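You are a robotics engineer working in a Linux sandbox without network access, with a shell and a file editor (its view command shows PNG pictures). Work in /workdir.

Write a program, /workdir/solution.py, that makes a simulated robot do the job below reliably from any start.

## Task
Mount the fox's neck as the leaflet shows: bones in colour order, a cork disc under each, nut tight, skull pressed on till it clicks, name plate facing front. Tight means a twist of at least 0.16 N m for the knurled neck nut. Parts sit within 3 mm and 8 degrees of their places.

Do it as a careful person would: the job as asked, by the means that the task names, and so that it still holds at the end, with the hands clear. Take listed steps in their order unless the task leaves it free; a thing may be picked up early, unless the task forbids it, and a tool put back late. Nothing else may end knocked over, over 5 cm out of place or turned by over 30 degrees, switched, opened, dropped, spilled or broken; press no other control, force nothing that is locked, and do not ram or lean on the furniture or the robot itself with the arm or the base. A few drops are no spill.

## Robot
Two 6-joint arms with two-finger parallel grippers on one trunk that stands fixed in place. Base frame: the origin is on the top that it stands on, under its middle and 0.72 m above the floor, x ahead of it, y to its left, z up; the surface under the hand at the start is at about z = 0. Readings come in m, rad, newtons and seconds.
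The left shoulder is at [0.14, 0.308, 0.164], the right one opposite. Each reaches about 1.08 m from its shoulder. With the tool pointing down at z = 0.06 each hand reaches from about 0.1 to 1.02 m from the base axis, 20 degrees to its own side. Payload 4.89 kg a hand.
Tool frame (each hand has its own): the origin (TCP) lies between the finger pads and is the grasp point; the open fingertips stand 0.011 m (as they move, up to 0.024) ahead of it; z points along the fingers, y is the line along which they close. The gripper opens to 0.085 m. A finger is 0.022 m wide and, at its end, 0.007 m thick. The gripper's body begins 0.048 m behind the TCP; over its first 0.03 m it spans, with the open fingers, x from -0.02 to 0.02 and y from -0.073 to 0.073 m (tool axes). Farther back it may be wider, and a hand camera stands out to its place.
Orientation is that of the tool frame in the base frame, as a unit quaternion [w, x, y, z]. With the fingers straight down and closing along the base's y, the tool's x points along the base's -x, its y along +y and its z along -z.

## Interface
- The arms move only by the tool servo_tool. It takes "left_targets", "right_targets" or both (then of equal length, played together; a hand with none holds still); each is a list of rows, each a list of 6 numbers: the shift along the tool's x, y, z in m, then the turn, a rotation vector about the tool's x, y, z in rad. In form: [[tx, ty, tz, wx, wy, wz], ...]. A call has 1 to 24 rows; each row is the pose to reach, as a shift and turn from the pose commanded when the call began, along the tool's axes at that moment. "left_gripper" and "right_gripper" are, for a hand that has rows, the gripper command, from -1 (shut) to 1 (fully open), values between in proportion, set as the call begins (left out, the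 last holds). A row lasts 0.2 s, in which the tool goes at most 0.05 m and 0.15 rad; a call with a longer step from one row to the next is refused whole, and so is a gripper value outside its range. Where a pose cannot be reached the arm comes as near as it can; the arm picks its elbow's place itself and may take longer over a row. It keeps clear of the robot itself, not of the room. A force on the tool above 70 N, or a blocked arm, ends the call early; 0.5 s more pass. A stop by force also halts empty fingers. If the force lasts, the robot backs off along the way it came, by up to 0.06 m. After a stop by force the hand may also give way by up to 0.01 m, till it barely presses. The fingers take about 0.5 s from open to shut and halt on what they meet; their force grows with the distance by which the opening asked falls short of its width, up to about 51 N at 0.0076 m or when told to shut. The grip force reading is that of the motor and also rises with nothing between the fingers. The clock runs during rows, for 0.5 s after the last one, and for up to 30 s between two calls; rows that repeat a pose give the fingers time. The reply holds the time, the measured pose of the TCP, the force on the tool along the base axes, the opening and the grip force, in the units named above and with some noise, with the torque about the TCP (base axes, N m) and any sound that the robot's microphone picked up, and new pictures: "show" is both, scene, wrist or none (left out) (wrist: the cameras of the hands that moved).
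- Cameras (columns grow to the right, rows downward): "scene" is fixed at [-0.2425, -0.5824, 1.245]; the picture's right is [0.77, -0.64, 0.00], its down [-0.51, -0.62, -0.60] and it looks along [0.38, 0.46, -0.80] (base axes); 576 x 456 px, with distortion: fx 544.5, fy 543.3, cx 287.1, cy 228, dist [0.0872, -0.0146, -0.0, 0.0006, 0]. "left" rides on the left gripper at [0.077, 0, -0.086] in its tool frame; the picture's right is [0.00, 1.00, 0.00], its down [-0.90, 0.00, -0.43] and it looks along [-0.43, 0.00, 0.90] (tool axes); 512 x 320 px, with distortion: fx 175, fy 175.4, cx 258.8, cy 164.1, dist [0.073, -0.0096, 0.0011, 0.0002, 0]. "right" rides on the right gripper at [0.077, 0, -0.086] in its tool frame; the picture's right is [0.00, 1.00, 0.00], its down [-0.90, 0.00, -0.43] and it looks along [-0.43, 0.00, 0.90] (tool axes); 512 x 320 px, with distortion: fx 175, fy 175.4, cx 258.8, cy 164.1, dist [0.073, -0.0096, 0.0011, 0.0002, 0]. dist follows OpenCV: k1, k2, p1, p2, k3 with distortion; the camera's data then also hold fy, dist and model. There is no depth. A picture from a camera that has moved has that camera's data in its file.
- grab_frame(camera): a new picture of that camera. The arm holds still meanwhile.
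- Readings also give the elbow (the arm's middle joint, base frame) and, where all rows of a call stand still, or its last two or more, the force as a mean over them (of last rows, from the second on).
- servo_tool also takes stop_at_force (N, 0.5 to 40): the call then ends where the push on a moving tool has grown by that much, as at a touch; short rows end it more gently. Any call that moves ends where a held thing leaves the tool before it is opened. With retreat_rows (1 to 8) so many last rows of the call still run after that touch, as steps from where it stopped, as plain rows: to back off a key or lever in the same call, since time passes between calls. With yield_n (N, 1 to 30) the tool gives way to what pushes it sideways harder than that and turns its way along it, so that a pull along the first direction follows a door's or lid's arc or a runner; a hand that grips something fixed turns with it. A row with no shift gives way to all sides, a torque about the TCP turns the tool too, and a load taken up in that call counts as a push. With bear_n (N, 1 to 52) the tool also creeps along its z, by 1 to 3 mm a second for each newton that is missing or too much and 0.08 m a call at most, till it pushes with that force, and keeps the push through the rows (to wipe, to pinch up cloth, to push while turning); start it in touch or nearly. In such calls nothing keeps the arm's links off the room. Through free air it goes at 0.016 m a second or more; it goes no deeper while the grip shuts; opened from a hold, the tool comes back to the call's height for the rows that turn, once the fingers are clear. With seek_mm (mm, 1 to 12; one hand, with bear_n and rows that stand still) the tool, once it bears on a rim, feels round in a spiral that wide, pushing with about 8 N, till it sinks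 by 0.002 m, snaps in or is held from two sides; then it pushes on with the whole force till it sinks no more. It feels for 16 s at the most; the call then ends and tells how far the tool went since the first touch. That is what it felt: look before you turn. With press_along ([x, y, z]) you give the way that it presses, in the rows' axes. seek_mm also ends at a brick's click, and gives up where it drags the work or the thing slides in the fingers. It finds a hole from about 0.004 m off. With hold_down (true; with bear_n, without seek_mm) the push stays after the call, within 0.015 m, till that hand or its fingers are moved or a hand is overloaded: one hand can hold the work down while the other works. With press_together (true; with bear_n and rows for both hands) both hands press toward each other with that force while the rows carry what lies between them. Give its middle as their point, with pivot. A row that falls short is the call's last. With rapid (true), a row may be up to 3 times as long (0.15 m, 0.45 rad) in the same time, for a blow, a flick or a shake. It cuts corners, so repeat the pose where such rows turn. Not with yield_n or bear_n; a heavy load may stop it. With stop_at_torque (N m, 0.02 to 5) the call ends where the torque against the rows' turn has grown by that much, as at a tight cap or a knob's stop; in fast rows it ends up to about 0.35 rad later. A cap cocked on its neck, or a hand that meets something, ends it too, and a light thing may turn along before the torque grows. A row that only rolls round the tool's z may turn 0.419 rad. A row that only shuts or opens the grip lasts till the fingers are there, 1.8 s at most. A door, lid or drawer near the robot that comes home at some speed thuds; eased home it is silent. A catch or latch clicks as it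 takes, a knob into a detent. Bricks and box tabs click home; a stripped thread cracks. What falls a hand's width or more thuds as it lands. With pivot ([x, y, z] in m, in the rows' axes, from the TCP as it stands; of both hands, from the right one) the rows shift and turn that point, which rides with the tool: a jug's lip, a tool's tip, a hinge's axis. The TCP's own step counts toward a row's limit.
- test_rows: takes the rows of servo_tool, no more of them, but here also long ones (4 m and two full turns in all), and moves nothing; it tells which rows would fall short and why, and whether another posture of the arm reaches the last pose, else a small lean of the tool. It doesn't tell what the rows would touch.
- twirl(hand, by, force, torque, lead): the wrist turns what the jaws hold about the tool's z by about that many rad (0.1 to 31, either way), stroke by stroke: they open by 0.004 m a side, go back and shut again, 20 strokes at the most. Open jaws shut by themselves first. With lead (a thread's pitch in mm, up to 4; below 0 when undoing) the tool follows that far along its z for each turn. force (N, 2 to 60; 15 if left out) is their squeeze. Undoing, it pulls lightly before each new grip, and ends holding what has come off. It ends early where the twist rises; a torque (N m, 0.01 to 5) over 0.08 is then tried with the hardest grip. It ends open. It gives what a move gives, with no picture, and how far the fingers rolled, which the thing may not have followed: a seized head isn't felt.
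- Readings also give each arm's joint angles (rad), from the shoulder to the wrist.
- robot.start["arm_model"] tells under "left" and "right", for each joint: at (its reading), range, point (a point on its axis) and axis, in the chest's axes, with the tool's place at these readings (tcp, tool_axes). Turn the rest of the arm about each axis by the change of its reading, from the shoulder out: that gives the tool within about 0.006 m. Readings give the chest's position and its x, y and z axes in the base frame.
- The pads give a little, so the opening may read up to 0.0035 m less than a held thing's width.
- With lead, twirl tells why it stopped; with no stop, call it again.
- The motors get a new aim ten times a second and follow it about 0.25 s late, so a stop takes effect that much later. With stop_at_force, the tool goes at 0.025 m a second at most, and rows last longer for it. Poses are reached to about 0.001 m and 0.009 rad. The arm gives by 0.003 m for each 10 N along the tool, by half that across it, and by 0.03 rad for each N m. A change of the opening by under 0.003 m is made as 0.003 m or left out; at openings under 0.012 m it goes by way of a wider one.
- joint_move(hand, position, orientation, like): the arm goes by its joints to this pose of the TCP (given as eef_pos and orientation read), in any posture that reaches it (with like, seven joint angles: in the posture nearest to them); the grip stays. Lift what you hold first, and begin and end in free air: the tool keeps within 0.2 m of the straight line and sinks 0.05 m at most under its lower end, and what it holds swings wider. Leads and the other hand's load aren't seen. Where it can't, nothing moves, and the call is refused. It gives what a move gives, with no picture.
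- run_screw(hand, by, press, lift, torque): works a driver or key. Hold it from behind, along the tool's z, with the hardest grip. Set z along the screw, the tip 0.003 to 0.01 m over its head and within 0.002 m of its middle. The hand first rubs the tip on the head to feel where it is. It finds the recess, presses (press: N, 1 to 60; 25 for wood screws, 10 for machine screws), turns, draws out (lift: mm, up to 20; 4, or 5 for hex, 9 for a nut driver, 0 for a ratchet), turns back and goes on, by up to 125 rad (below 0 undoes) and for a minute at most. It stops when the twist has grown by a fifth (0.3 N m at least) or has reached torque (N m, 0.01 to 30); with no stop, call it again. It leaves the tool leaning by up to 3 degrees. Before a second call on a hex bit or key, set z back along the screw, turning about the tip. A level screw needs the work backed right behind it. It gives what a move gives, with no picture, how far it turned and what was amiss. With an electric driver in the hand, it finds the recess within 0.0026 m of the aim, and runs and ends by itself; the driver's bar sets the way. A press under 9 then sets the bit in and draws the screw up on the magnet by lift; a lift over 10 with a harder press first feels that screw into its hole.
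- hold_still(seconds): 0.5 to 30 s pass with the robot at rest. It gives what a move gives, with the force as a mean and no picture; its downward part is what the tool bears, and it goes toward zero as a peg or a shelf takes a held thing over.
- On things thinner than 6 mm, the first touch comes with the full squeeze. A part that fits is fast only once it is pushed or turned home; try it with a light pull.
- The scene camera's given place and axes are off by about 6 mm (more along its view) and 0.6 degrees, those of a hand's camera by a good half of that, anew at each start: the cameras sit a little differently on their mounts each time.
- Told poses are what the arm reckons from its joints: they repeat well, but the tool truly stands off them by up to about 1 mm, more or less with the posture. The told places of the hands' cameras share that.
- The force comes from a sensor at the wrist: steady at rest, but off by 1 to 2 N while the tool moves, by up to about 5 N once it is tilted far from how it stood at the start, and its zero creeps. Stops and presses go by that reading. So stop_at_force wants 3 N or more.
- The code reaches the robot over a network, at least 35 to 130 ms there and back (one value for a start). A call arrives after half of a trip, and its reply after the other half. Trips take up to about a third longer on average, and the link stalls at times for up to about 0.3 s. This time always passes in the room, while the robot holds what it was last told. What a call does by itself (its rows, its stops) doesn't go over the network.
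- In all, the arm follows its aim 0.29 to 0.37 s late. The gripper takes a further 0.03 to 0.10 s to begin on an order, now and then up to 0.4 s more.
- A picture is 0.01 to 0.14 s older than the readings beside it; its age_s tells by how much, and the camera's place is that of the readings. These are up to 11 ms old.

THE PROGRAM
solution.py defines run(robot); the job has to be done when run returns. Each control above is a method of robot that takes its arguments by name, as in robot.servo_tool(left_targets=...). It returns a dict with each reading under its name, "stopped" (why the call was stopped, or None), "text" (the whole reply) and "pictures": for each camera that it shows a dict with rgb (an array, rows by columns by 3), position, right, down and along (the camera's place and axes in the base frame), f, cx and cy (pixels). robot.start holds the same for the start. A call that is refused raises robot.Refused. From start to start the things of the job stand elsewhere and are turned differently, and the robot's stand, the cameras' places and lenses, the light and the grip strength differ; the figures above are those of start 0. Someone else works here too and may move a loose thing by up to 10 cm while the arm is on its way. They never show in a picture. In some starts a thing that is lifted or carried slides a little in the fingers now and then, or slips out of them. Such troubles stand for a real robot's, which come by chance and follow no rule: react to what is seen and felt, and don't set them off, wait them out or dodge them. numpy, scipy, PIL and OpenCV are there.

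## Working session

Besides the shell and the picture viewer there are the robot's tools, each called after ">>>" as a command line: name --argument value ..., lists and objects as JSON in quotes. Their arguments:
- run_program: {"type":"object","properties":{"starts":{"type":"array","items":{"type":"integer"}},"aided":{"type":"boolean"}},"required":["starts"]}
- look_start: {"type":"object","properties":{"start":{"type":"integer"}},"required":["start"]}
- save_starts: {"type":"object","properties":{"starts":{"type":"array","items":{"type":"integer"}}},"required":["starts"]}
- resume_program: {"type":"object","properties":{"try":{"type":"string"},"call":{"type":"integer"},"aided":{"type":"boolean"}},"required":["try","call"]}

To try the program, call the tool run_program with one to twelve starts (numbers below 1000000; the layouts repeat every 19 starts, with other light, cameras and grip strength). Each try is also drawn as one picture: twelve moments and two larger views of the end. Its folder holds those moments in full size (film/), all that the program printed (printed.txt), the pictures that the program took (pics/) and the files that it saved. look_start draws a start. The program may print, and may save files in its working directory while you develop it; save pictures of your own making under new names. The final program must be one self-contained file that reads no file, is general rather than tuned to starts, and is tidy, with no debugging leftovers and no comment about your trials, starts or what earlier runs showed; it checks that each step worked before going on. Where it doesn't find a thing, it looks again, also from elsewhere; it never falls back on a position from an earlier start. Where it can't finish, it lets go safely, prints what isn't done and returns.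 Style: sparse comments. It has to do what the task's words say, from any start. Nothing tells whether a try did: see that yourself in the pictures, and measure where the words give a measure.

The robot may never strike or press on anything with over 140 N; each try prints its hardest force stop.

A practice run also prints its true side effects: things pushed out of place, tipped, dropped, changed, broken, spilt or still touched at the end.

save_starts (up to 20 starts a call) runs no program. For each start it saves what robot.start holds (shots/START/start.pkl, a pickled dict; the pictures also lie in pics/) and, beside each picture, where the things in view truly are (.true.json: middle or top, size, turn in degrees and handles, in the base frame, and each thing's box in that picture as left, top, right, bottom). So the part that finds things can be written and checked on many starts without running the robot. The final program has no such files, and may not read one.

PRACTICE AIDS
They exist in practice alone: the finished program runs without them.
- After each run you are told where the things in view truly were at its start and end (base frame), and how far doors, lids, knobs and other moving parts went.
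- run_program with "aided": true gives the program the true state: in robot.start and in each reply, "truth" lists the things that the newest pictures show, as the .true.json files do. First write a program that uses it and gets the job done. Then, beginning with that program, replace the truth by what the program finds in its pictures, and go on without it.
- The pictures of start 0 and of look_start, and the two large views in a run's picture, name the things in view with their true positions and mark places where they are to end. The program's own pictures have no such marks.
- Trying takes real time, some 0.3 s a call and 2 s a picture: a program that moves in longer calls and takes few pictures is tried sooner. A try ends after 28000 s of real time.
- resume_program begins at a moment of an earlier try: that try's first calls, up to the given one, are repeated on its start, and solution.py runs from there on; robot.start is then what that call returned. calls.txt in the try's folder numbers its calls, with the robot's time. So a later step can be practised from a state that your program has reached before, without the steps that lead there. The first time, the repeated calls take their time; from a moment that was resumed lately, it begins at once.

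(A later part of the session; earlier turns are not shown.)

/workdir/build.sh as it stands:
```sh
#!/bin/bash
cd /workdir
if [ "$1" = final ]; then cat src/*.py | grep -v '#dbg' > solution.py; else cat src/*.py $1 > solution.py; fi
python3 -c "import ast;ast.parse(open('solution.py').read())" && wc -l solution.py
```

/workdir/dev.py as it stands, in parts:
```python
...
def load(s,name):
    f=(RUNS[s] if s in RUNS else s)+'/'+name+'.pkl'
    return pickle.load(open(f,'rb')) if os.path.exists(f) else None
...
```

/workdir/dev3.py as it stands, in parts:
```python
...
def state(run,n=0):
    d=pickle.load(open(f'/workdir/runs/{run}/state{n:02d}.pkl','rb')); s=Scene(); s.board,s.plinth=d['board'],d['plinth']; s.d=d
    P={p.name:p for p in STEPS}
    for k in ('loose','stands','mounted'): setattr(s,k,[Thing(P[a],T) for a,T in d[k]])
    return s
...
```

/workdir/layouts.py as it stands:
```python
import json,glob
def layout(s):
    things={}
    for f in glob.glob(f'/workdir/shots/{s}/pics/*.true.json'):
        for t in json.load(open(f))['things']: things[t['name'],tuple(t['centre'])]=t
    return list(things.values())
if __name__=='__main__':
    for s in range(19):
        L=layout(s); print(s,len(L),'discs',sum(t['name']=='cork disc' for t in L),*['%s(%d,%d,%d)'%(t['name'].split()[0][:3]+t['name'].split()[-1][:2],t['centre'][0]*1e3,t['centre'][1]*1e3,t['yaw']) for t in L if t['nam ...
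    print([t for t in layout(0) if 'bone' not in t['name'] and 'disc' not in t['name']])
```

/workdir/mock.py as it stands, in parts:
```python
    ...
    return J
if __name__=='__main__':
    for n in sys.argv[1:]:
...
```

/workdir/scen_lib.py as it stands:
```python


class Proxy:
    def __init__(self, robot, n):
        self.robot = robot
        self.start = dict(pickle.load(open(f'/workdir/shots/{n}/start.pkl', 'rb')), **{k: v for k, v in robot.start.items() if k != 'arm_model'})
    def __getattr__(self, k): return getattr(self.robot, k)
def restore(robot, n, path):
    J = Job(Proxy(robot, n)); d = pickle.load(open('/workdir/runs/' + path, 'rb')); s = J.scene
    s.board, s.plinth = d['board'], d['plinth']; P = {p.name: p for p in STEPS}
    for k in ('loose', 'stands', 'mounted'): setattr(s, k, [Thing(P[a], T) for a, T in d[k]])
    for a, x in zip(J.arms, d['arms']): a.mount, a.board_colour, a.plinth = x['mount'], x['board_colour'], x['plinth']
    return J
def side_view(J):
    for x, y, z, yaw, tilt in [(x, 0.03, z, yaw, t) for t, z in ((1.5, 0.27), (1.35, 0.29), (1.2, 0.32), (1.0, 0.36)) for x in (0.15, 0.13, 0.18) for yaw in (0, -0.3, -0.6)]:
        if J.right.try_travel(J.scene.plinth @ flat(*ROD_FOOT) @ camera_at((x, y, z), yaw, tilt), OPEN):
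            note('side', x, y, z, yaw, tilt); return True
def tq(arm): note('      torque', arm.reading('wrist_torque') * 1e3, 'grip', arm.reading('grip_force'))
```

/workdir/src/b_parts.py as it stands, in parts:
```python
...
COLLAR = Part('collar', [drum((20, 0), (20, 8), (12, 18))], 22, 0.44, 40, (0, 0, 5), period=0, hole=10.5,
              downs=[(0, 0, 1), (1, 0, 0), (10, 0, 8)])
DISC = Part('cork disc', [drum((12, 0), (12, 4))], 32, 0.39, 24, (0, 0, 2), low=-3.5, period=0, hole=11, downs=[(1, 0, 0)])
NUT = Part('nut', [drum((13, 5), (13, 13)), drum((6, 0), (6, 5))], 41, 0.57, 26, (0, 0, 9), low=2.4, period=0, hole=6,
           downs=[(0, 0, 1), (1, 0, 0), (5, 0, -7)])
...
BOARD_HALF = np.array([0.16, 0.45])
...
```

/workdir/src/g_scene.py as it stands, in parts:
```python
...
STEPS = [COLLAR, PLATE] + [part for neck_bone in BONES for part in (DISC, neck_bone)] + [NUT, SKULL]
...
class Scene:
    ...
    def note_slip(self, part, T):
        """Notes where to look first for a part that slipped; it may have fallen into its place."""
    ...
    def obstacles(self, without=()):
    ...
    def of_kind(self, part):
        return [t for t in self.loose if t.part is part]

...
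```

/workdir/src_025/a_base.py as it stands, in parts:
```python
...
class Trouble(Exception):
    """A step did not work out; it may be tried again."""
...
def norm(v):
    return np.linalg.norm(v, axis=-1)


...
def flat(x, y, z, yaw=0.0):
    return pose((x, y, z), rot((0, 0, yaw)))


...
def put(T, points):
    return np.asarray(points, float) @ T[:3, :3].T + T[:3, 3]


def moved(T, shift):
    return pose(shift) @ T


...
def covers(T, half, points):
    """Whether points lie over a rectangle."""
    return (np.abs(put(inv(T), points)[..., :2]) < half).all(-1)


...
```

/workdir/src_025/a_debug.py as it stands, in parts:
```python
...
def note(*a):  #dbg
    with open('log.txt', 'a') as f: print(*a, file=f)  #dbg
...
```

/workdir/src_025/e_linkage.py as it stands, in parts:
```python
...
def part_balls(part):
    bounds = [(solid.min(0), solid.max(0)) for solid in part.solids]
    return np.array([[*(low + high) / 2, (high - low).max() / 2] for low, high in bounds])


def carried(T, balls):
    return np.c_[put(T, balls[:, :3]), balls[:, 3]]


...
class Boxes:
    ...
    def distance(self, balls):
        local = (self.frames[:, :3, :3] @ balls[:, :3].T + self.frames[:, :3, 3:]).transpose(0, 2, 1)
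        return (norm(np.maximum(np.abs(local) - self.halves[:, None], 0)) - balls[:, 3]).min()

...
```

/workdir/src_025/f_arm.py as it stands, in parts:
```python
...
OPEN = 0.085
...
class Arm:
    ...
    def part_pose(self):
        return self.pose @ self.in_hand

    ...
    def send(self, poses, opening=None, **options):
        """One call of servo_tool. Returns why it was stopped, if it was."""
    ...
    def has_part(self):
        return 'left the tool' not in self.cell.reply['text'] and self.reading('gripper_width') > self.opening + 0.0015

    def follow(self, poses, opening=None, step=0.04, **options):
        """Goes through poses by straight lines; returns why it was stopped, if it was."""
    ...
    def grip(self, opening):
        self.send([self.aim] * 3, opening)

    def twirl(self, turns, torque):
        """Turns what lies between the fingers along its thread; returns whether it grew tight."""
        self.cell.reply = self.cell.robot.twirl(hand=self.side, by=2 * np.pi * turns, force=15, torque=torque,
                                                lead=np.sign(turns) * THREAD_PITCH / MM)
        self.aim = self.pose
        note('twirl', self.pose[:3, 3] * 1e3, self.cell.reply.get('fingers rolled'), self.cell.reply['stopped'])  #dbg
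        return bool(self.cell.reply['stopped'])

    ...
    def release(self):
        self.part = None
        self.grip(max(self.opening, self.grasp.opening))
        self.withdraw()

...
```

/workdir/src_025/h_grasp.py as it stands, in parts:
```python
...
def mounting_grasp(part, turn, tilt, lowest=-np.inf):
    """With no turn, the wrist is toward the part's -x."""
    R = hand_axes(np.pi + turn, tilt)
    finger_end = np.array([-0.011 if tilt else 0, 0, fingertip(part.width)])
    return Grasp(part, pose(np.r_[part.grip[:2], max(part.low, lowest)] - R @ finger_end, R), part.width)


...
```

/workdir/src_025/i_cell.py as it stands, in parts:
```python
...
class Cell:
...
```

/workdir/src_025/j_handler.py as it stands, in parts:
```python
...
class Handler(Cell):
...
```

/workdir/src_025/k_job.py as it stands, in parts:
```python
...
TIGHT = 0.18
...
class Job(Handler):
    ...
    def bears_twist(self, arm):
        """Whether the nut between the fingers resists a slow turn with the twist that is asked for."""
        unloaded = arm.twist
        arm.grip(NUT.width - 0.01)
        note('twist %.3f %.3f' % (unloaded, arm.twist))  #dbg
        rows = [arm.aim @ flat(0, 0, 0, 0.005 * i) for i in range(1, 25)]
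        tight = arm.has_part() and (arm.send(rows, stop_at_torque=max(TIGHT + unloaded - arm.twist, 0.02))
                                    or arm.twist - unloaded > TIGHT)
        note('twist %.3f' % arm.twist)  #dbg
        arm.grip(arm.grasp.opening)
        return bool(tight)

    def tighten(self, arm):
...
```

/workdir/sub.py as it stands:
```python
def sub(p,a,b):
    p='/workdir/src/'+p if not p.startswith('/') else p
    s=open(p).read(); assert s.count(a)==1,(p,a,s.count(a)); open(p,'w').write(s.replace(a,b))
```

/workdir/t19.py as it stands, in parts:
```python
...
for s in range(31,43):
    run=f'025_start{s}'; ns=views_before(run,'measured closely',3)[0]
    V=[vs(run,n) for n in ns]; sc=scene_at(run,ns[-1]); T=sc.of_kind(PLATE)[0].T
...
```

```bash
cd /workdir && python3 - <<'E'
from sub import sub
sub('k_job.py','''        note('twist %.3f %.3f' % (unloaded, arm.twist))  #dbg
        rows = [arm.aim @ flat(0, 0, 0, 0.005 * i) for i in range(1, 25)]
        tight = arm.has_part() and (arm.send(rows, stop_at_torque=max(TIGHT + unloaded - arm.twist, 0.02))
                                    or arm.twist - unloaded > TIGHT)
        note('twist %.3f' % arm.twist)  #dbg
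        arm.grip(arm.grasp.opening)
        return bool(tight)
''','''        for _ in range(25):
            note('twist %.3f' % (arm.twist - unloaded))  #dbg
            if arm.twist - unloaded > TIGHT or not arm.has_part():
                break
            arm.follow([arm.aim @ flat(0, 0, 0, 0.002)])
        tight = arm.twist - unloaded > TIGHT
        arm.grip(arm.grasp.opening)
        return tight
''')
E
cat > scen2.py <<'E'
def run(robot):
    J = restore(robot, 12, '025_start31/state18.pkl'); L, R = J.arms
    R.grasp = mounting_grasp(NUT, 0, 0, 0.006); R.opening = R.grasp.opening
    R.grip(R.grasp.opening)
    note('RESULT', J.bears_twist(R))
    note('twirl again', R.twirl(2, TIGHT + 0.04)); R.grip(R.grasp.opening)
    note('RESULT', J.bears_twist(R))
    R.release()
E
./build.sh "scen_lib.py scen2.py"
```

```text
2000 solution.py
```

>>> resume_program --try "025_start31" --call 464

```text
start 31: the program ran to its end; ended at 1172 s after 38 calls; force stops 0; side effects: none; picture: runs/026_start31/film.png
truly, at the start (base frame, m): slate plinth middle [0.29, 0.11, 0.126], turned -90.0 degrees; wooden collar middle [0.413, 0.412, 0.018], turned -28.0 degrees; cork disc middle [0.22, 0.275, 0.02], turned -90.0 degrees; purple neck bone middle [0.367, -0.401, 0.018], turned -90.0 degrees; cork disc middle [0.22, 0.335, 0.02], turned -90.0 degrees; blue neck bone middle [0.291, -0.308, 0.018], turned -90.0 degrees; cork disc middle [0.22, 0.395, 0.02], turned -90.0 degrees; teal neck bone middle [0.443, -0.305, 0.018], turned -90.0 degrees; cork disc middle [0.28, 0.275, 0.02], turned -90.0 degrees; green neck bone middle [0.215, -0.303, 0.018], turned -90.0 degrees; cork disc middle [0.28, 0.335, 0.02], turned -90.0 degrees;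 yellow neck bone middle [0.367, -0.302, 0.018], turned -90.0 degrees; cork disc middle [0.28, 0.395, 0.02], turned -90.0 degrees; orange neck bone middle [0.215, -0.389, 0.018], turned -90.0 degrees; cork disc middle [0.34, 0.275, 0.02], turned -90.0 degrees; red neck bone middle [0.215, -0.206, 0.018], turned -90.0 degrees
truly, at the end (base frame, m): slate plinth middle [0.29, 0.11, 0.126], turned -90.0 degrees; wooden collar middle [0.3, 0.08, 0.042], turned -43.0 degrees; cork disc middle [0.3, 0.079, 0.199], turned -54.0 degrees; purple neck bone middle [0.3, 0.057, 0.063], turned -90.0 degrees; cork disc middle [0.3, 0.08, 0.178], turned -39.0 degrees; blue neck bone middle [0.3, 0.061, 0.084], turned -89.0 degrees; cork disc middle [0.3, 0.079, 0.157], turned -40.0 degrees; teal neck bone middle [0.301, 0.065, 0.105], turned -89.0 degrees; cork disc middle [0.301, 0.08, 0.136], turned -54.0 degrees; green neck bone middle [0.301, 0.067, 0.126], turned -89.0 degrees; cork disc middle [0.301, 0.08, 0.115], turned -40.0 degrees; yellow neck bone middle [0.301, 0.068, 0.147], turned -90.0 degrees; cork disc middle [0.3, 0.08, 0.095], turned -55.0 degrees; orange neck bone middle [0.301, 0.068, 0.167], turned -89.0 degrees; cork disc middle [0.3, 0.08, 0.074], turned -42.0 degrees; red neck bone middle [0.3, 0.064, 0.188], turned -90.0 degrees
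```

```bash
cd /workdir && cut -c1-150 runs/026_start31/log.txt | grep -E '^(twist|RESULT|twirl)' | tr '\n' ' '; echo; tail -22 runs/026_start31/log.txt | cut -c1-150
```

```text
twist 0.000 twist -0.010 twist -0.010 twist -0.010 twist 0.020 twist 0.020 twist 0.010 twist 0.000 twist 0.030 twist 0.030 twist 0.020 twist 0.020 twist 0.010 twist 0.040 twist 0.050 twist 0.030 twist 0.030 twist 0.030 twist 0.030 twist 0.020 twist 0.020 twist 0.020 twist 0.020 twist 0.020 twist 0.020 RESULT False twirl [300.9  79.5 247.6] 11.851 the twist at the wrist rose to the torque asked for twirl again True twist -0.010 twist 0.000 twist -0.010 twist 0.000 twist 0.200 RESULT True 
1096.7 r 2 T [300.6  79.6 248.7] e [0.  0.  0.1] F [ 0.4 -1.4  0.4] w 25.9
twist 0.020
1097.8 r 2 T [300.6  79.6 248.7] e [0.  0.  0.1] F [ 0.4 -1.2  0.7] w 25.9
1099.5 r 3 T [300.6  79.6 248.7] e [0.  0.  0.1] F [-0.1 -1.5  0.5] w 35.7
RESULT False
twirl [300.9  79.5 247.6] 11.851 the twist at the wrist rose to the torque asked for
twirl again True
1160.5 r 3 T [300.9  79.6 247.6] e [0.  0.1 0. ] F [ 0.2 -0.3  0.3] w 35.7
1162.1 r 3 T [300.9  79.6 247.7] e [0.  0.1 0.1] F [ 0.1 -0.4  1.2] w 24.8
twist -0.010
1163.2 r 2 T [300.9  79.6 247.7] e [0.  0.1 0.1] F [ 0.3 -0.3  1.5] w 24.8
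twist 0.000
1164.4 r 2 T [300.9  79.6 247.7] e [0.  0.1 0.1] F [ 0.3 -0.7  1.1] w 24.8
twist -0.010
1165.6 r 2 T [300.9  79.6 247.7] e [0.  0.1 0.1] F [ 0.5 -0.6  1.3] w 24.8
twist 0.000
1166.8 r 2 T [300.9  79.5 247.7] e [0.  0.  0.1] F [ 0.2 -0.8  0.9] w 24.8
twist 0.200
1168.3 r 3 T [300.9  79.5 247.7] e [0.  0.  0.1] F [ 0.3 -0.4  1. ] w 36.0
RESULT True
1169.7 r 3 T [300.9  79.5 247.7] e [0.  0.  0.1] F [ 0.1 -0.7  1. ] w 36.0
1171.5 r 5 T [301.9  78.8 307.7] e [ 0.2 -0.5  0.1] F [ 0.7 -0.8 -0.1] w 36.0
```

```bash
cd /workdir && for f in $(grep -l 'left the tool' runs/*/log.txt); do n=$(grep -n 'left the tool' $f | head -1 | cut -d: -f1); echo "== $f  $(head -$n $f | grep -E '^take' | tail -1 | cut -c1-50) cnt $(grep -c 'left the tool' $f)"; sed -n "${n}p" $f | cut -c1-60; done | head -60; grep -h '^in hand' runs/025*/log.txt | awk '{gsub(/[\[\]]/," "); n=NF; d=sqrt($(n-6)^2+$(n-5)^2+$(n-4)^2); if (d>2) print}' | head -20
```

```text
== runs/015_start2/log.txt  take cork disc [336.  -81.7   9. ] [   0.     0.   cnt 2
 908.0 l 8 P [336.  -81.8  50.2] e [  0.    0.  -18.6] F [ 1
== runs/016_start14/log.txt  take nut [439.3  -0.3   9. ] [0. 0. 0.] turn -3.14 cnt 1
 871.9 r 13 P [438.7  -1.3 246.4] e [139.2 -80.9 -25.7] F [ 
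== runs/016_start4/log.txt  take teal bone [ 443.5 -290.7    9. ] [  0.    0.  cnt 2
 436.5 r 8 P [ 443.2 -290.6   67.5] e [-0.3 -0.1 -0.9] F [0.
== runs/016_start9/log.txt  take name plate [191.8 110.   14. ] [ 0.   0.  89. cnt 1
 132.0 l 8 P [191.6 110.2  73.6] e [-0.1 -0.2 -0.1] F [-0.1 
== runs/017_start11/log.txt  take nut [438.3  -0.9   9. ] [0. 0. 0.] yaw 0.00 t cnt 1
 956.1 r 8 P [437.8  -0.4  43.4] e [ -0.4   0.3 -26.1] F [-0
== runs/018_start6/log.txt   cnt 1
 241.1 l 2 T [300.   82.9 276.3] e [ 0.5  0.4 -0.5] F [0.  0
== runs/020_start6/log.txt   cnt 2
 232.4 l 3 T [298.7  86.2 301. ] e [-0.6 -0.8 10.6] F [-0.5 
== runs/025_start34/log.txt  take skull [430.9 139.7  11.8] [-0.2  0.3 90.2] ya cnt 1
1192.7 l 10 P [408.7 123.9 197.8] e [108.8  44.9 -79.3] F [0
== runs/025_start42/log.txt  take nut [420.5 -17.7   9. ] [0. 0. 0.] yaw 0.00 t cnt 1
1029.5 r 8 P [420.2 -18.3  49.8] e [ -0.3  -0.5 -19.2] F [ 0
in hand nut   2.3 -0.2  0.    -0. -0. -0.  0.64
in hand collar   1.5 -0.  -1.6    0.  -0.1 -0.   0.87
in hand nut   2.1 -0.1 -0.    -0.  0.  0.  0.62
in hand cork disc  -2.3  0.1 -0.4    0.  0. -0.  0.59
```

```bash
cd /workdir && for r in runs/025_start*; do f=$r/log.txt; n=$(grep -n 'STEP 1 ' $f | head -1 | cut -d: -f1); echo "${r##*start}: $(tail -n +$n $f | grep -E '^(doubt|found|lay ready|put down)' | cut -c1-60 | head -8 | tr '\n' '|')"; done | cut -c1-420; cat runs/025_start42/printed.txt | head; ls runs/025_start42 | grep -v pkl
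```

```text
31: 
32: lay ready yellow bone right of 11 width 41.3|found yellow bone [ 349.5 -240.8    9. ] yaw 23 lean 0 sure |found yellow bone [ 348.3 -239.6    9. ] yaw 21 lean 0 sure |lay ready yellow bone right of 20 width 41.3|put down yellow bone [ 360. -204.    9.] yaw -90 lean 0|found yellow bone [ 360.4 -204.9    9. ] yaw -90 lean 0 sure|
33: lay ready teal bone right of 20 width 43.3|put down teal bone [ 420. -388.    9.] yaw -90 lean 0|found teal bone [ 420.4 -389.4    9. ] yaw -91 lean 0 sure 0|
34: lay ready yellow bone right of 14 width 41.3|put down yellow bone [ 390. -290.    9.] yaw -90 lean 0|found yellow bone [ 390.1 -290.2    9. ] yaw -90 lean 0 sure|found skull [443.8  90.2  10.5] yaw 100 lean 0 sure 0.56|
35: 
36: 
37: 
38: lay ready pink bone right of 12 width 55.1|put down pink bone [ 300. -414.    9.] yaw -90 lean 0|found pink bone [ 300.2 -414.7    9. ] yaw -89 lean 0 sure 0|
39: 
40: lay ready orange bone left of 9 width 39.3|put down orange bone [ 298.3 -289.     9. ] yaw -150 lean 0|found orange bone [ 297.2 -288.3    9. ] yaw -150 lean 0 sur|
41: 
42: lay ready purple bone right of 14 width 37.3|put down purple bone [ 416. -414.    9.] yaw -90 lean 0|found purple bone [ 416.6 -415.8    9. ] yaw -90 lean 0 sure|lay ready yellow bone right of 18 width 41.3|put down yellow bone [ 356. -294.    9.] yaw -90 lean 0|found yellow bone [ 356.1 -295.     9. ] yaw -90 lean 0 sure|lay ready orange bone left of 9 width 39.3|put down orange bone [ 294.3 -263.     9. ] yaw -
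nut: it slipped out of the fingers
Done.
calls.txt
film
film.png
log.txt
pics
printed.txt
solution.py
```

```bash
cd /workdir && grep -l '^doubt' runs/*/log.txt | while read f; do echo "$f: $(grep -E '^doubt' $f | cut -c7-50 | head -3 | tr '\n' '|')"; done | cut -c1-200 | head -30; ls runs | wc -l; ls runs | cut -d_ -f1 | uniq -c | tr '\n' ' '
```

```text
runs/017_start1/log.txt: name plate [195.5 110.5  48.2] 0.49|
runs/017_start10/log.txt: collar [369.3 430.2  -0. ] 0.29|
runs/017_start4/log.txt: cork disc [220.2 274.5  18. ] 0.02|
runs/017_start5/log.txt: nut [439.9  11.2   9. ] 0.00|
runs/017_start6/log.txt: collar [414.3  83.7   9. ] 0.00|
65
      1 002       1 003       1 004       1 005       1 006       1 007       1 008       1 009       1 010       1 011       7 012       1 013       1 014       2 015      12 016      12 017       1 018       1 019       1 020       1 021       1 022       1 023       1 024      12 025       1 026 
```

```bash
cd /workdir && for r in 017_start5 017_start6 017_start4; do echo == $r; grep -nE '^(doubt|found (nut|collar|cork)|take|DROP|SCEN|STEP|TROUBLE)' runs/$r/log.txt | grep -v 'found cork.*sure 0.[789]' | cut -c1-110 | head -14; done
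```

```text
== 017_start5
1:SCENARIO 5
26:found collar [428.5 299.9   9. ] yaw 0 lean 0 sure 0.92
35:found nut [437.7   9.4   9. ] yaw 0 lean 0 sure 0.84
55:take purple bone [ 366.2 -395.7    9. ] [  0.    0.  -76.2] yaw 1.81 tilt 0.87
62:DROP purple bone 0.15 [ 388.  -367.6  133.5]
64:TROUBLE it slipped out of the fingers 
79:take purple bone [ 387.5 -363.5    9. ] [  0.    0.  -76.5] yaw 1.81 tilt 0.87
86:DROP purple bone 0.4 [ 445.9 -203.4  167.4]
88:TROUBLE it slipped out of the fingers 
103:take purple bone [ 444.7 -200.8    9. ] [  0.    0.  -80.1] yaw 1.74 tilt 0.87
118:take teal bone [ 442.7 -290.7    9. ] [  0.    0.  -89.9] yaw 1.57 tilt 0.87
125:DROP teal bone 0.25 [ 461.9 -187.5  104.3]
127:TROUBLE it slipped out of the fingers 
144:take teal bone [ 466.5 -187.     9. ] [  0.    0.  -74.7] yaw 1.84 tilt -0.30
== 017_start6
1:SCENARIO 6
26:found collar [413.1  82.6   9. ] yaw 0 lean 0 sure 0.87
35:found nut [438.1   0.2   9. ] yaw 0 lean 0 sure 0.71
61:take skull [429.2 140.3  11. ] [ 0.6 -0.4 90. ] yaw -1.57 tilt 0.01
67:DROP skull 0 [429.  140.5  70.6]
69:TROUBLE it slipped out of the fingers 
90:take skull [432.4 138.3  11. ] [ 0.4 -0.5 93.3] yaw -1.51 tilt 0.01
96:DROP skull 0 [432.1 138.4  70.6]
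98:TROUBLE it slipped out of the fingers 
99:STEP 0 skull
115:doubt collar [414.3  83.7   9. ] 0.00
122:take skull [431.9 135.1  11.1] [ 0.3 -0.2 94.4] yaw -1.49 tilt 0.01
158:TROUBLE the skull did not click 
159:STEP 0 skull
== 017_start4
1:SCENARIO 4
26:found collar [363.6 411.8   9. ] yaw 0 lean 0 sure 0.81
35:found nut [425.2 -18.    9. ] yaw 0 lean 0 sure 0.79
52:STEP 0 skull
63:take skull [429.5 139.9  11.8] [-0.1 -0.4 90.1] yaw -1.57 tilt 0.00
98:TROUBLE the skull did not click 
99:STEP 0 skull
109:TROUBLE the skull is not in its place 
110:STEP 0 skull
203:TROUBLE the skull was not found 
204:STEP 0 skull
292:TROUBLE the skull was not found 
293:STEP 0 skull
308:TROUBLE the left arm did not get where it should 
```

```bash
cd /workdir && cat > t20.py <<'E'
from dev3 import *
import json,glob
def truth(n):
    out={}
    for f in glob.glob(f'shots/{n}/pics/*.true.json'):
        d=json.load(open(f))
        for t in (d if isinstance(d,list) else d.get('things',d)):
            out[(t['name'],tuple(np.round(t.get('middle',t.get('top')),3)))]=t
    return out
if __name__=='__main__':
  for s in range(31,43):
    T=truth(s%19); sc=state(f'025_start{s}',1); r=[]
    for t in sc.loose:
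        key=t.part.name.split()[0]; c=[np.array(k[1]) for k in T if key in k[0] and 'holder' not in k[0]]
        mid=put(t.T,(t.part.points.min(0)+t.part.points.max(0))/2)
        if c:
            d=min(norm((p-mid)[:2]) for p in c)
            if d>0.005: r.append((t.part.name,round(d*1e3)))
    print(s,r,[k for k in T if 'leaf' in k[0] or 'plinth' in k[0]],sc.plinth[:2,3]*1e3)
E
python3 t20.py 2>&1 | cut -c1-330 | head -30
```

```text
Traceback (most recent call last):
  File "/workdir/t20.py", line 12, in <module>
    T=truth(s%19); sc=state(f'025_start{s}',1); r=[]
  File "/workdir/t20.py", line 8, in truth
    out[(t['name'],tuple(np.round(t.get('middle',t.get('top')),3)))]=t
                         ~~~~~~~~^^^^^^^^^^^^^^^^^^^^^^^^^^^^^^^^
TypeError: unsupported operand type(s) for *: 'NoneType' and 'float'
```

```bash
cd /workdir && head -c 500 shots/4/pics/*scene*.true.json; echo; sed -i "s/out\[(t\['name'\],tuple(np.round(t.get('middle',t.get('top')),3)))\]=t/p=t.get('middle') or t.get('top')\n            if p: out[(t['name'],tuple(float(x) for x in p))]=t/" t20.py; python3 t20.py 2>&1 | cut -c1-330 | head -30
```

```text
{"time_s": 0.0, "things": [{"name": "slate plinth", "centre": [0.29, 0.11, 0.126], "size": [0.2, 0.12, 0.233], "yaw": -90.0, "tilt": 0, "foot_top_z": [0.009, 0.242], "box": [225, 217, 344, 325]}, {"name": "wooden collar", "centre": [0.366, 0.412, 0.018], "size": [0.04, 0.038, 0.018], "yaw": -31.0, "tilt": 0, "foot_top_z": [0.009, 0.027], "box": [121, 317, 144, 339]}, {"name": "purple neck bone", "centre": [0.395, -0.391, 0.018], "size": [0.066, 0.038, 0.017], "yaw": 12.0, "tilt": 0, "foot_top_z"
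31 [] [] [290.78 109.6 ]
32 [] [] [289.65 108.95]
33 [] [] [290.06 109.36]
34 [] [] [289.96 109.3 ]
35 [] [] [289.7  109.55]
36 [] [] [290.02 109.14]
37 [] [] [289.77 109.78]
38 [] [] [289.74 109.21]
39 [] [] [289.89 109.48]
40 [] [] [289.92 109.47]
41 [] [] [289.68 109.84]
42 [] [] [289.48 109.21]
```

```bash
cd /workdir && sed -i "s/t.get('middle') or t.get('top')/t.get('centre')/" t20.py; python3 t20.py 2>&1 | cut -c1-330 | head -30
```

```text
31 [('cork disc', 60)] [('slate plinth', (0.29, 0.11, 0.126))] [290.78 109.6 ]
32 [('cork disc', 59)] [('slate plinth', (0.29, 0.11, 0.126))] [289.65 108.95]
33 [('cork disc', 59), ('cork disc', 59), ('purple bone', 9), ('blue bone', 8), ('yellow bone', 7)] [('slate plinth', (0.29, 0.11, 0.126))] [290.06 109.36]
34 [('cork disc', 58), ('cork disc', 58)] [('slate plinth', (0.29, 0.11, 0.126))] [289.96 109.3 ]
35 [('cork disc', 59)] [('slate plinth', (0.29, 0.11, 0.126))] [289.7  109.55]
36 [('cork disc', 60), ('cork disc', 60)] [('slate plinth', (0.29, 0.11, 0.126))] [290.02 109.14]
37 [('cork disc', 60)] [('slate plinth', (0.29, 0.11, 0.126))] [289.77 109.78]
38 [('cork disc', 58)] [('slate plinth', (0.29, 0.11, 0.126))] [289.74 109.21]
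39 [('cork disc', 61), ('cork disc', 61)] [('slate plinth', (0.29, 0.11, 0.126))] [289.89 109.48]
40 [('red bone', 5)] [('slate plinth', (0.29, 0.11, 0.126))] [289.92 109.47]
41 [('cork disc', 7), ('purple bone', 5), ('orange bone', 6)] [('slate plinth', (0.29, 0.11, 0.126))] [289.68 109.84]
42 [('cork disc', 61)] [('slate plinth', (0.29, 0.11, 0.126))] [289.48 109.21]
```

```bash
cd /workdir && cat > scen3.py <<'E'


import os
PLANS = [
 ('collar', 'disc2', 'purple', 'nut', '~teal'),
 ('name', 'disc5', 'pink', '~nut'),
 ('disc1', 'blue', 'red', 'skull', '~collar'),
 ('collar', 'teal', 'disc8', 'nut', '~red'),
 ('name', 'green', 'disc3', '~purple'),
 ('yellow', 'orange', 'disc4', 'disc6', 'skull', '~pink'),
 ('collar', 'purple', 'disc7', 'nut', '~plinth'),
 ('name', 'blue', 'skull', '~yellow'),
 ('disc1', 'disc2', 'teal', 'red', '~nut'),
 ('green', 'pink', 'nut', 'skull', '~collar'),
 ('name', 'collar', 'disc8', '~orange'),
 ('yellow', 'purple', 'disc5', 'nut', '~plinth'),
]
_send, _take, _persist = Arm.send, Handler.take, Job.persist
Arm.drop_in = None
def send(self, poses, opening=None, **options):
    if self.part and self.drop_in is not None and not options:
        if self.drop_in < len(poses):
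            k, self.drop_in = self.drop_in, None
            if k: _send(self, poses[:k], opening)
            closed, part, self.part = self.opening, self.part, None
            note('DROP', part.name, self.part_pose[:3, 3] * 1e3)
            _send(self, poses[k:k + 2], min(self.grasp.width + 0.008, OPEN))
            T = self.part_pose
            _send(self, [self.aim] * 2, closed)
            self.cell.scene.note_slip(part, T)
            raise Trouble('it slipped out of the fingers')
        self.drop_in -= len(poses)
    return _send(self, poses, opening, **options)
def key_of(J, part):
    return 'disc%d' % (1 + sum(t.part is DISC for t in J.scene.mounted)) if part is DISC else part.name.split()[0]
def take(self, thing, arm, grasp):
    key = key_of(self, thing.part); arm.drop_in = None
    if key in self.plan: arm.drop_in = int(self.rng.integers(3, 8) if self.rng.random() < 0.5 else self.rng.integers(8, 20))
    done = _take(self, thing, arm, grasp) if key not in self.plan else take_once(self, thing, arm, grasp, key)
    return done
def take_once(self, thing, arm, grasp, key):
    self.plan.remove(key); done = _take(self, thing, arm, grasp)
    if not done: self.plan.append(key); arm.drop_in = None
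    return done
def persist(self, number):
    part = STEPS[number]; key = '~' + key_of(self, part); s = self.scene
    if key in self.plan and number: stale(self, part, key)
    if '~plinth' in self.plan and number == 4:
        self.plan.remove('~plinth'); D = flat(*self.rng.uniform(-0.03, 0.03, 2), 0, self.rng.uniform(-0.1, 0.1))
        s.plinth = s.plinth @ D; note('STALE plinth', D[:2, 3] * 1e3)
        for a in self.arms: a.plinth = a.plinth @ D
    return _persist(self, number)
def stale(self, part, key):
    self.plan.remove(key); s = self.scene
    for t in s.of_kind(part):
        for _ in range(300):
            a = self.rng.uniform(0, 7); T = moved(t.T, np.r_[np.cos(a), np.sin(a), 0] * self.rng.uniform(0.04, 0.1)) @ flat(0, 0, 0, self.rng.uniform(-0.5, 0.5))
            if covers(s.board, BOARD_HALF - 0.02, T[:3, 3]) and s.obstacles([t]).distance(carried(T, part_balls(part))) > 0.008:
                note('STALE', part.name, t.T[:3, 3] * 1e3, T[:3, 3] * 1e3); t.T = T; break
_prepare = Cell.prepare
def prepare(self):
    _prepare(self)
    if '~collar' in self.plan: stale(self, COLLAR, '~collar')
Arm.send, Handler.take, Job.persist, Cell.prepare = send, take, persist, prepare
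def run(robot):
    n = None
    for i in range(99):
        try: os.mkdir(f'/workdir/scen_slots/{i}'); n = i; break
        except FileExistsError: pass
        except OSError: break
    seed = int(abs(robot.start['right_eef_pos'][0]) * 1e4 + abs(robot.start['right_eef_pos'][2]) * 1e7)
    if n is None: n = seed
    J = Job(robot); J.plan = list(PLANS[n % len(PLANS)]); J.rng = np.random.default_rng(seed + n); note('SCENARIO', n, J.plan)
    J.run()
E
rm -rf scen_slots; mkdir scen_slots; chmod 777 scen_slots; ./build.sh scen3.py; cat mock.py | head -60
```

```text
2048 solution.py
"""Kinematic dry run of the job (no vision, no contacts)."""
import dev,sys,pickle,time,types
from dev import *
from layouts import layout
DEF={'purple':(367,-401),'blue':(291,-308),'teal':(443,-305),'green':(215,-303),'yellow':(367,-302),'orange':(215,-389),'red':(215,-206),'pink':(291,-386)}
def world(s):
    L={t['name']:t for t in layout(s)}; out=[]
    def at(part,name,c,yaw,z):
        t=L.get(name); 
        if t: c=np.array(t['centre'][:2])*1e3; yaw=t['yaw']
        mid=(part.points.min(0)+part.points.max(0))/2*[1,0,0]
        return Thing(part,flat(c[0]*MM,c[1]*MM,z,np.radians(yaw))@pose(-mid))
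    for b in BONES: n=b.name.split()[0]; out.append(at(b,n+' neck bone',DEF[n],-90,.009))
    out.append(at(COLLAR,'wooden collar',(400,350),0,.009)); out.append(at(NUT,'',(440,0),0,.009))
    out.append(at(SKULL,'',(430,187),-90,.012)); out.append(at(PLATE,'',(192,110),90,.014))
    for x,y in [(220,275),(220,335),(220,395),(280,275),(280,335),(280,395),(340,275),(340,335)]: out.append(at(DISC,'',(x,y),0,.018))
    return out
class Robot:
    def __init__(s,n):
        s.start=pickle.load(open(f'shots/{n}/start.pkl','rb')); s.state={k:v for k,v in s.start.items() if k!='pictures'}; s.state.update(text='',stopped=None,right_wrist_torque=[0,0,0],left_grip_force=50); s.calls=0
    def servo_tool(s,**o):
        arm=next(a for a in s.job.arms if a.side+'_targets' in o); rows=np.array(o[arm.side+'_targets']); prev=np.eye(4); s.calls+=1
        assert len(rows)<=24
        for r in rows:
            T=pose(r[:3],rot(r[3:])); d,t=gap(prev,T); prev=T
            assert d<=.05 and t<=.15,(d,t)
            s.state['time_s']+=max(.2,d/.025 if 'stop_at_force' in o else 0)
            q=arm.linkage.inverse(arm.aim@T)
            if q is None: print('   UNREACHABLE',arm.side,(arm.aim@T)[:3,3]); continue
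            old=np.array(s.state[arm.side+'_joint angles'])[arm.linkage.real]
            if np.abs(q-old).max()>.45: print('   JUMP',arm.side,q-old)
            full=np.zeros(7); full[arm.linkage.real]=q; s.state[arm.side+'_joint angles']=full
        T=arm.aim@T; s.state['time_s']+=.6
        s.state[arm.side+'_eef_pos']=T[:3,3]; s.state[arm.side+'_orientation']=np.roll(Rotation.from_matrix(T[:3,:3]).as_quat(),1)
        w=arm.opening
        if getattr(s,'near',None) is not None and w<s.near and arm.grasp and abs(arm.grasp.width-s.near)<1e-6: w=s.near-.001
        s.state[arm.side+'_gripper_width']=w
        return dict(s.state)
    def twirl(s,**o): return dict(s.state,stopped='the twist rose',text='stopped: twist')
class Dry(Job):
    def find_furniture(self,views):
        if self.scene.plinth is None:
            self.scene.board=flat(.33,0,.009); self.scene.plinth=flat(.29,.11,.033); self.scene.loose=world(self.n)
            self.scene.stands=[Thing(t.part,t.T) for t in self.scene.loose if t.part in STANDS]
            if self.edit: self.edit(self.scene)
        return True
    def take(self,thing,arm,grasp):
        self.robot.near=grasp.width; return Job.take(self,thing,arm,grasp)
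    def touch(self,arm,surface,opening):
        self.robot.near=None; self.floor=surface[2,3]+fingertip(opening); r=Job.touch(self,arm,surface,opening); self.floor=None; return r
    def push(self,arm,force):
        self.clicked=force>30
    def tighten(self,arm):
        self.robot.near=NUT.width; Job.tighten(self,arm)
feel0=Arm.feel
def feel(arm,shift,force,step=.005):
    J=arm.cell; s=J.scene; room=9
    if arm.part:
        P=arm.part_pose; seat=s.plinth@s.seat(arm.part)
        room=P[2,3]-seat[2,3]-(.006 if arm.part is NUT else 0) if norm((P-seat)[:2,3])<.005 else put(P,arm.part.points)[:,2].min()-.009
```

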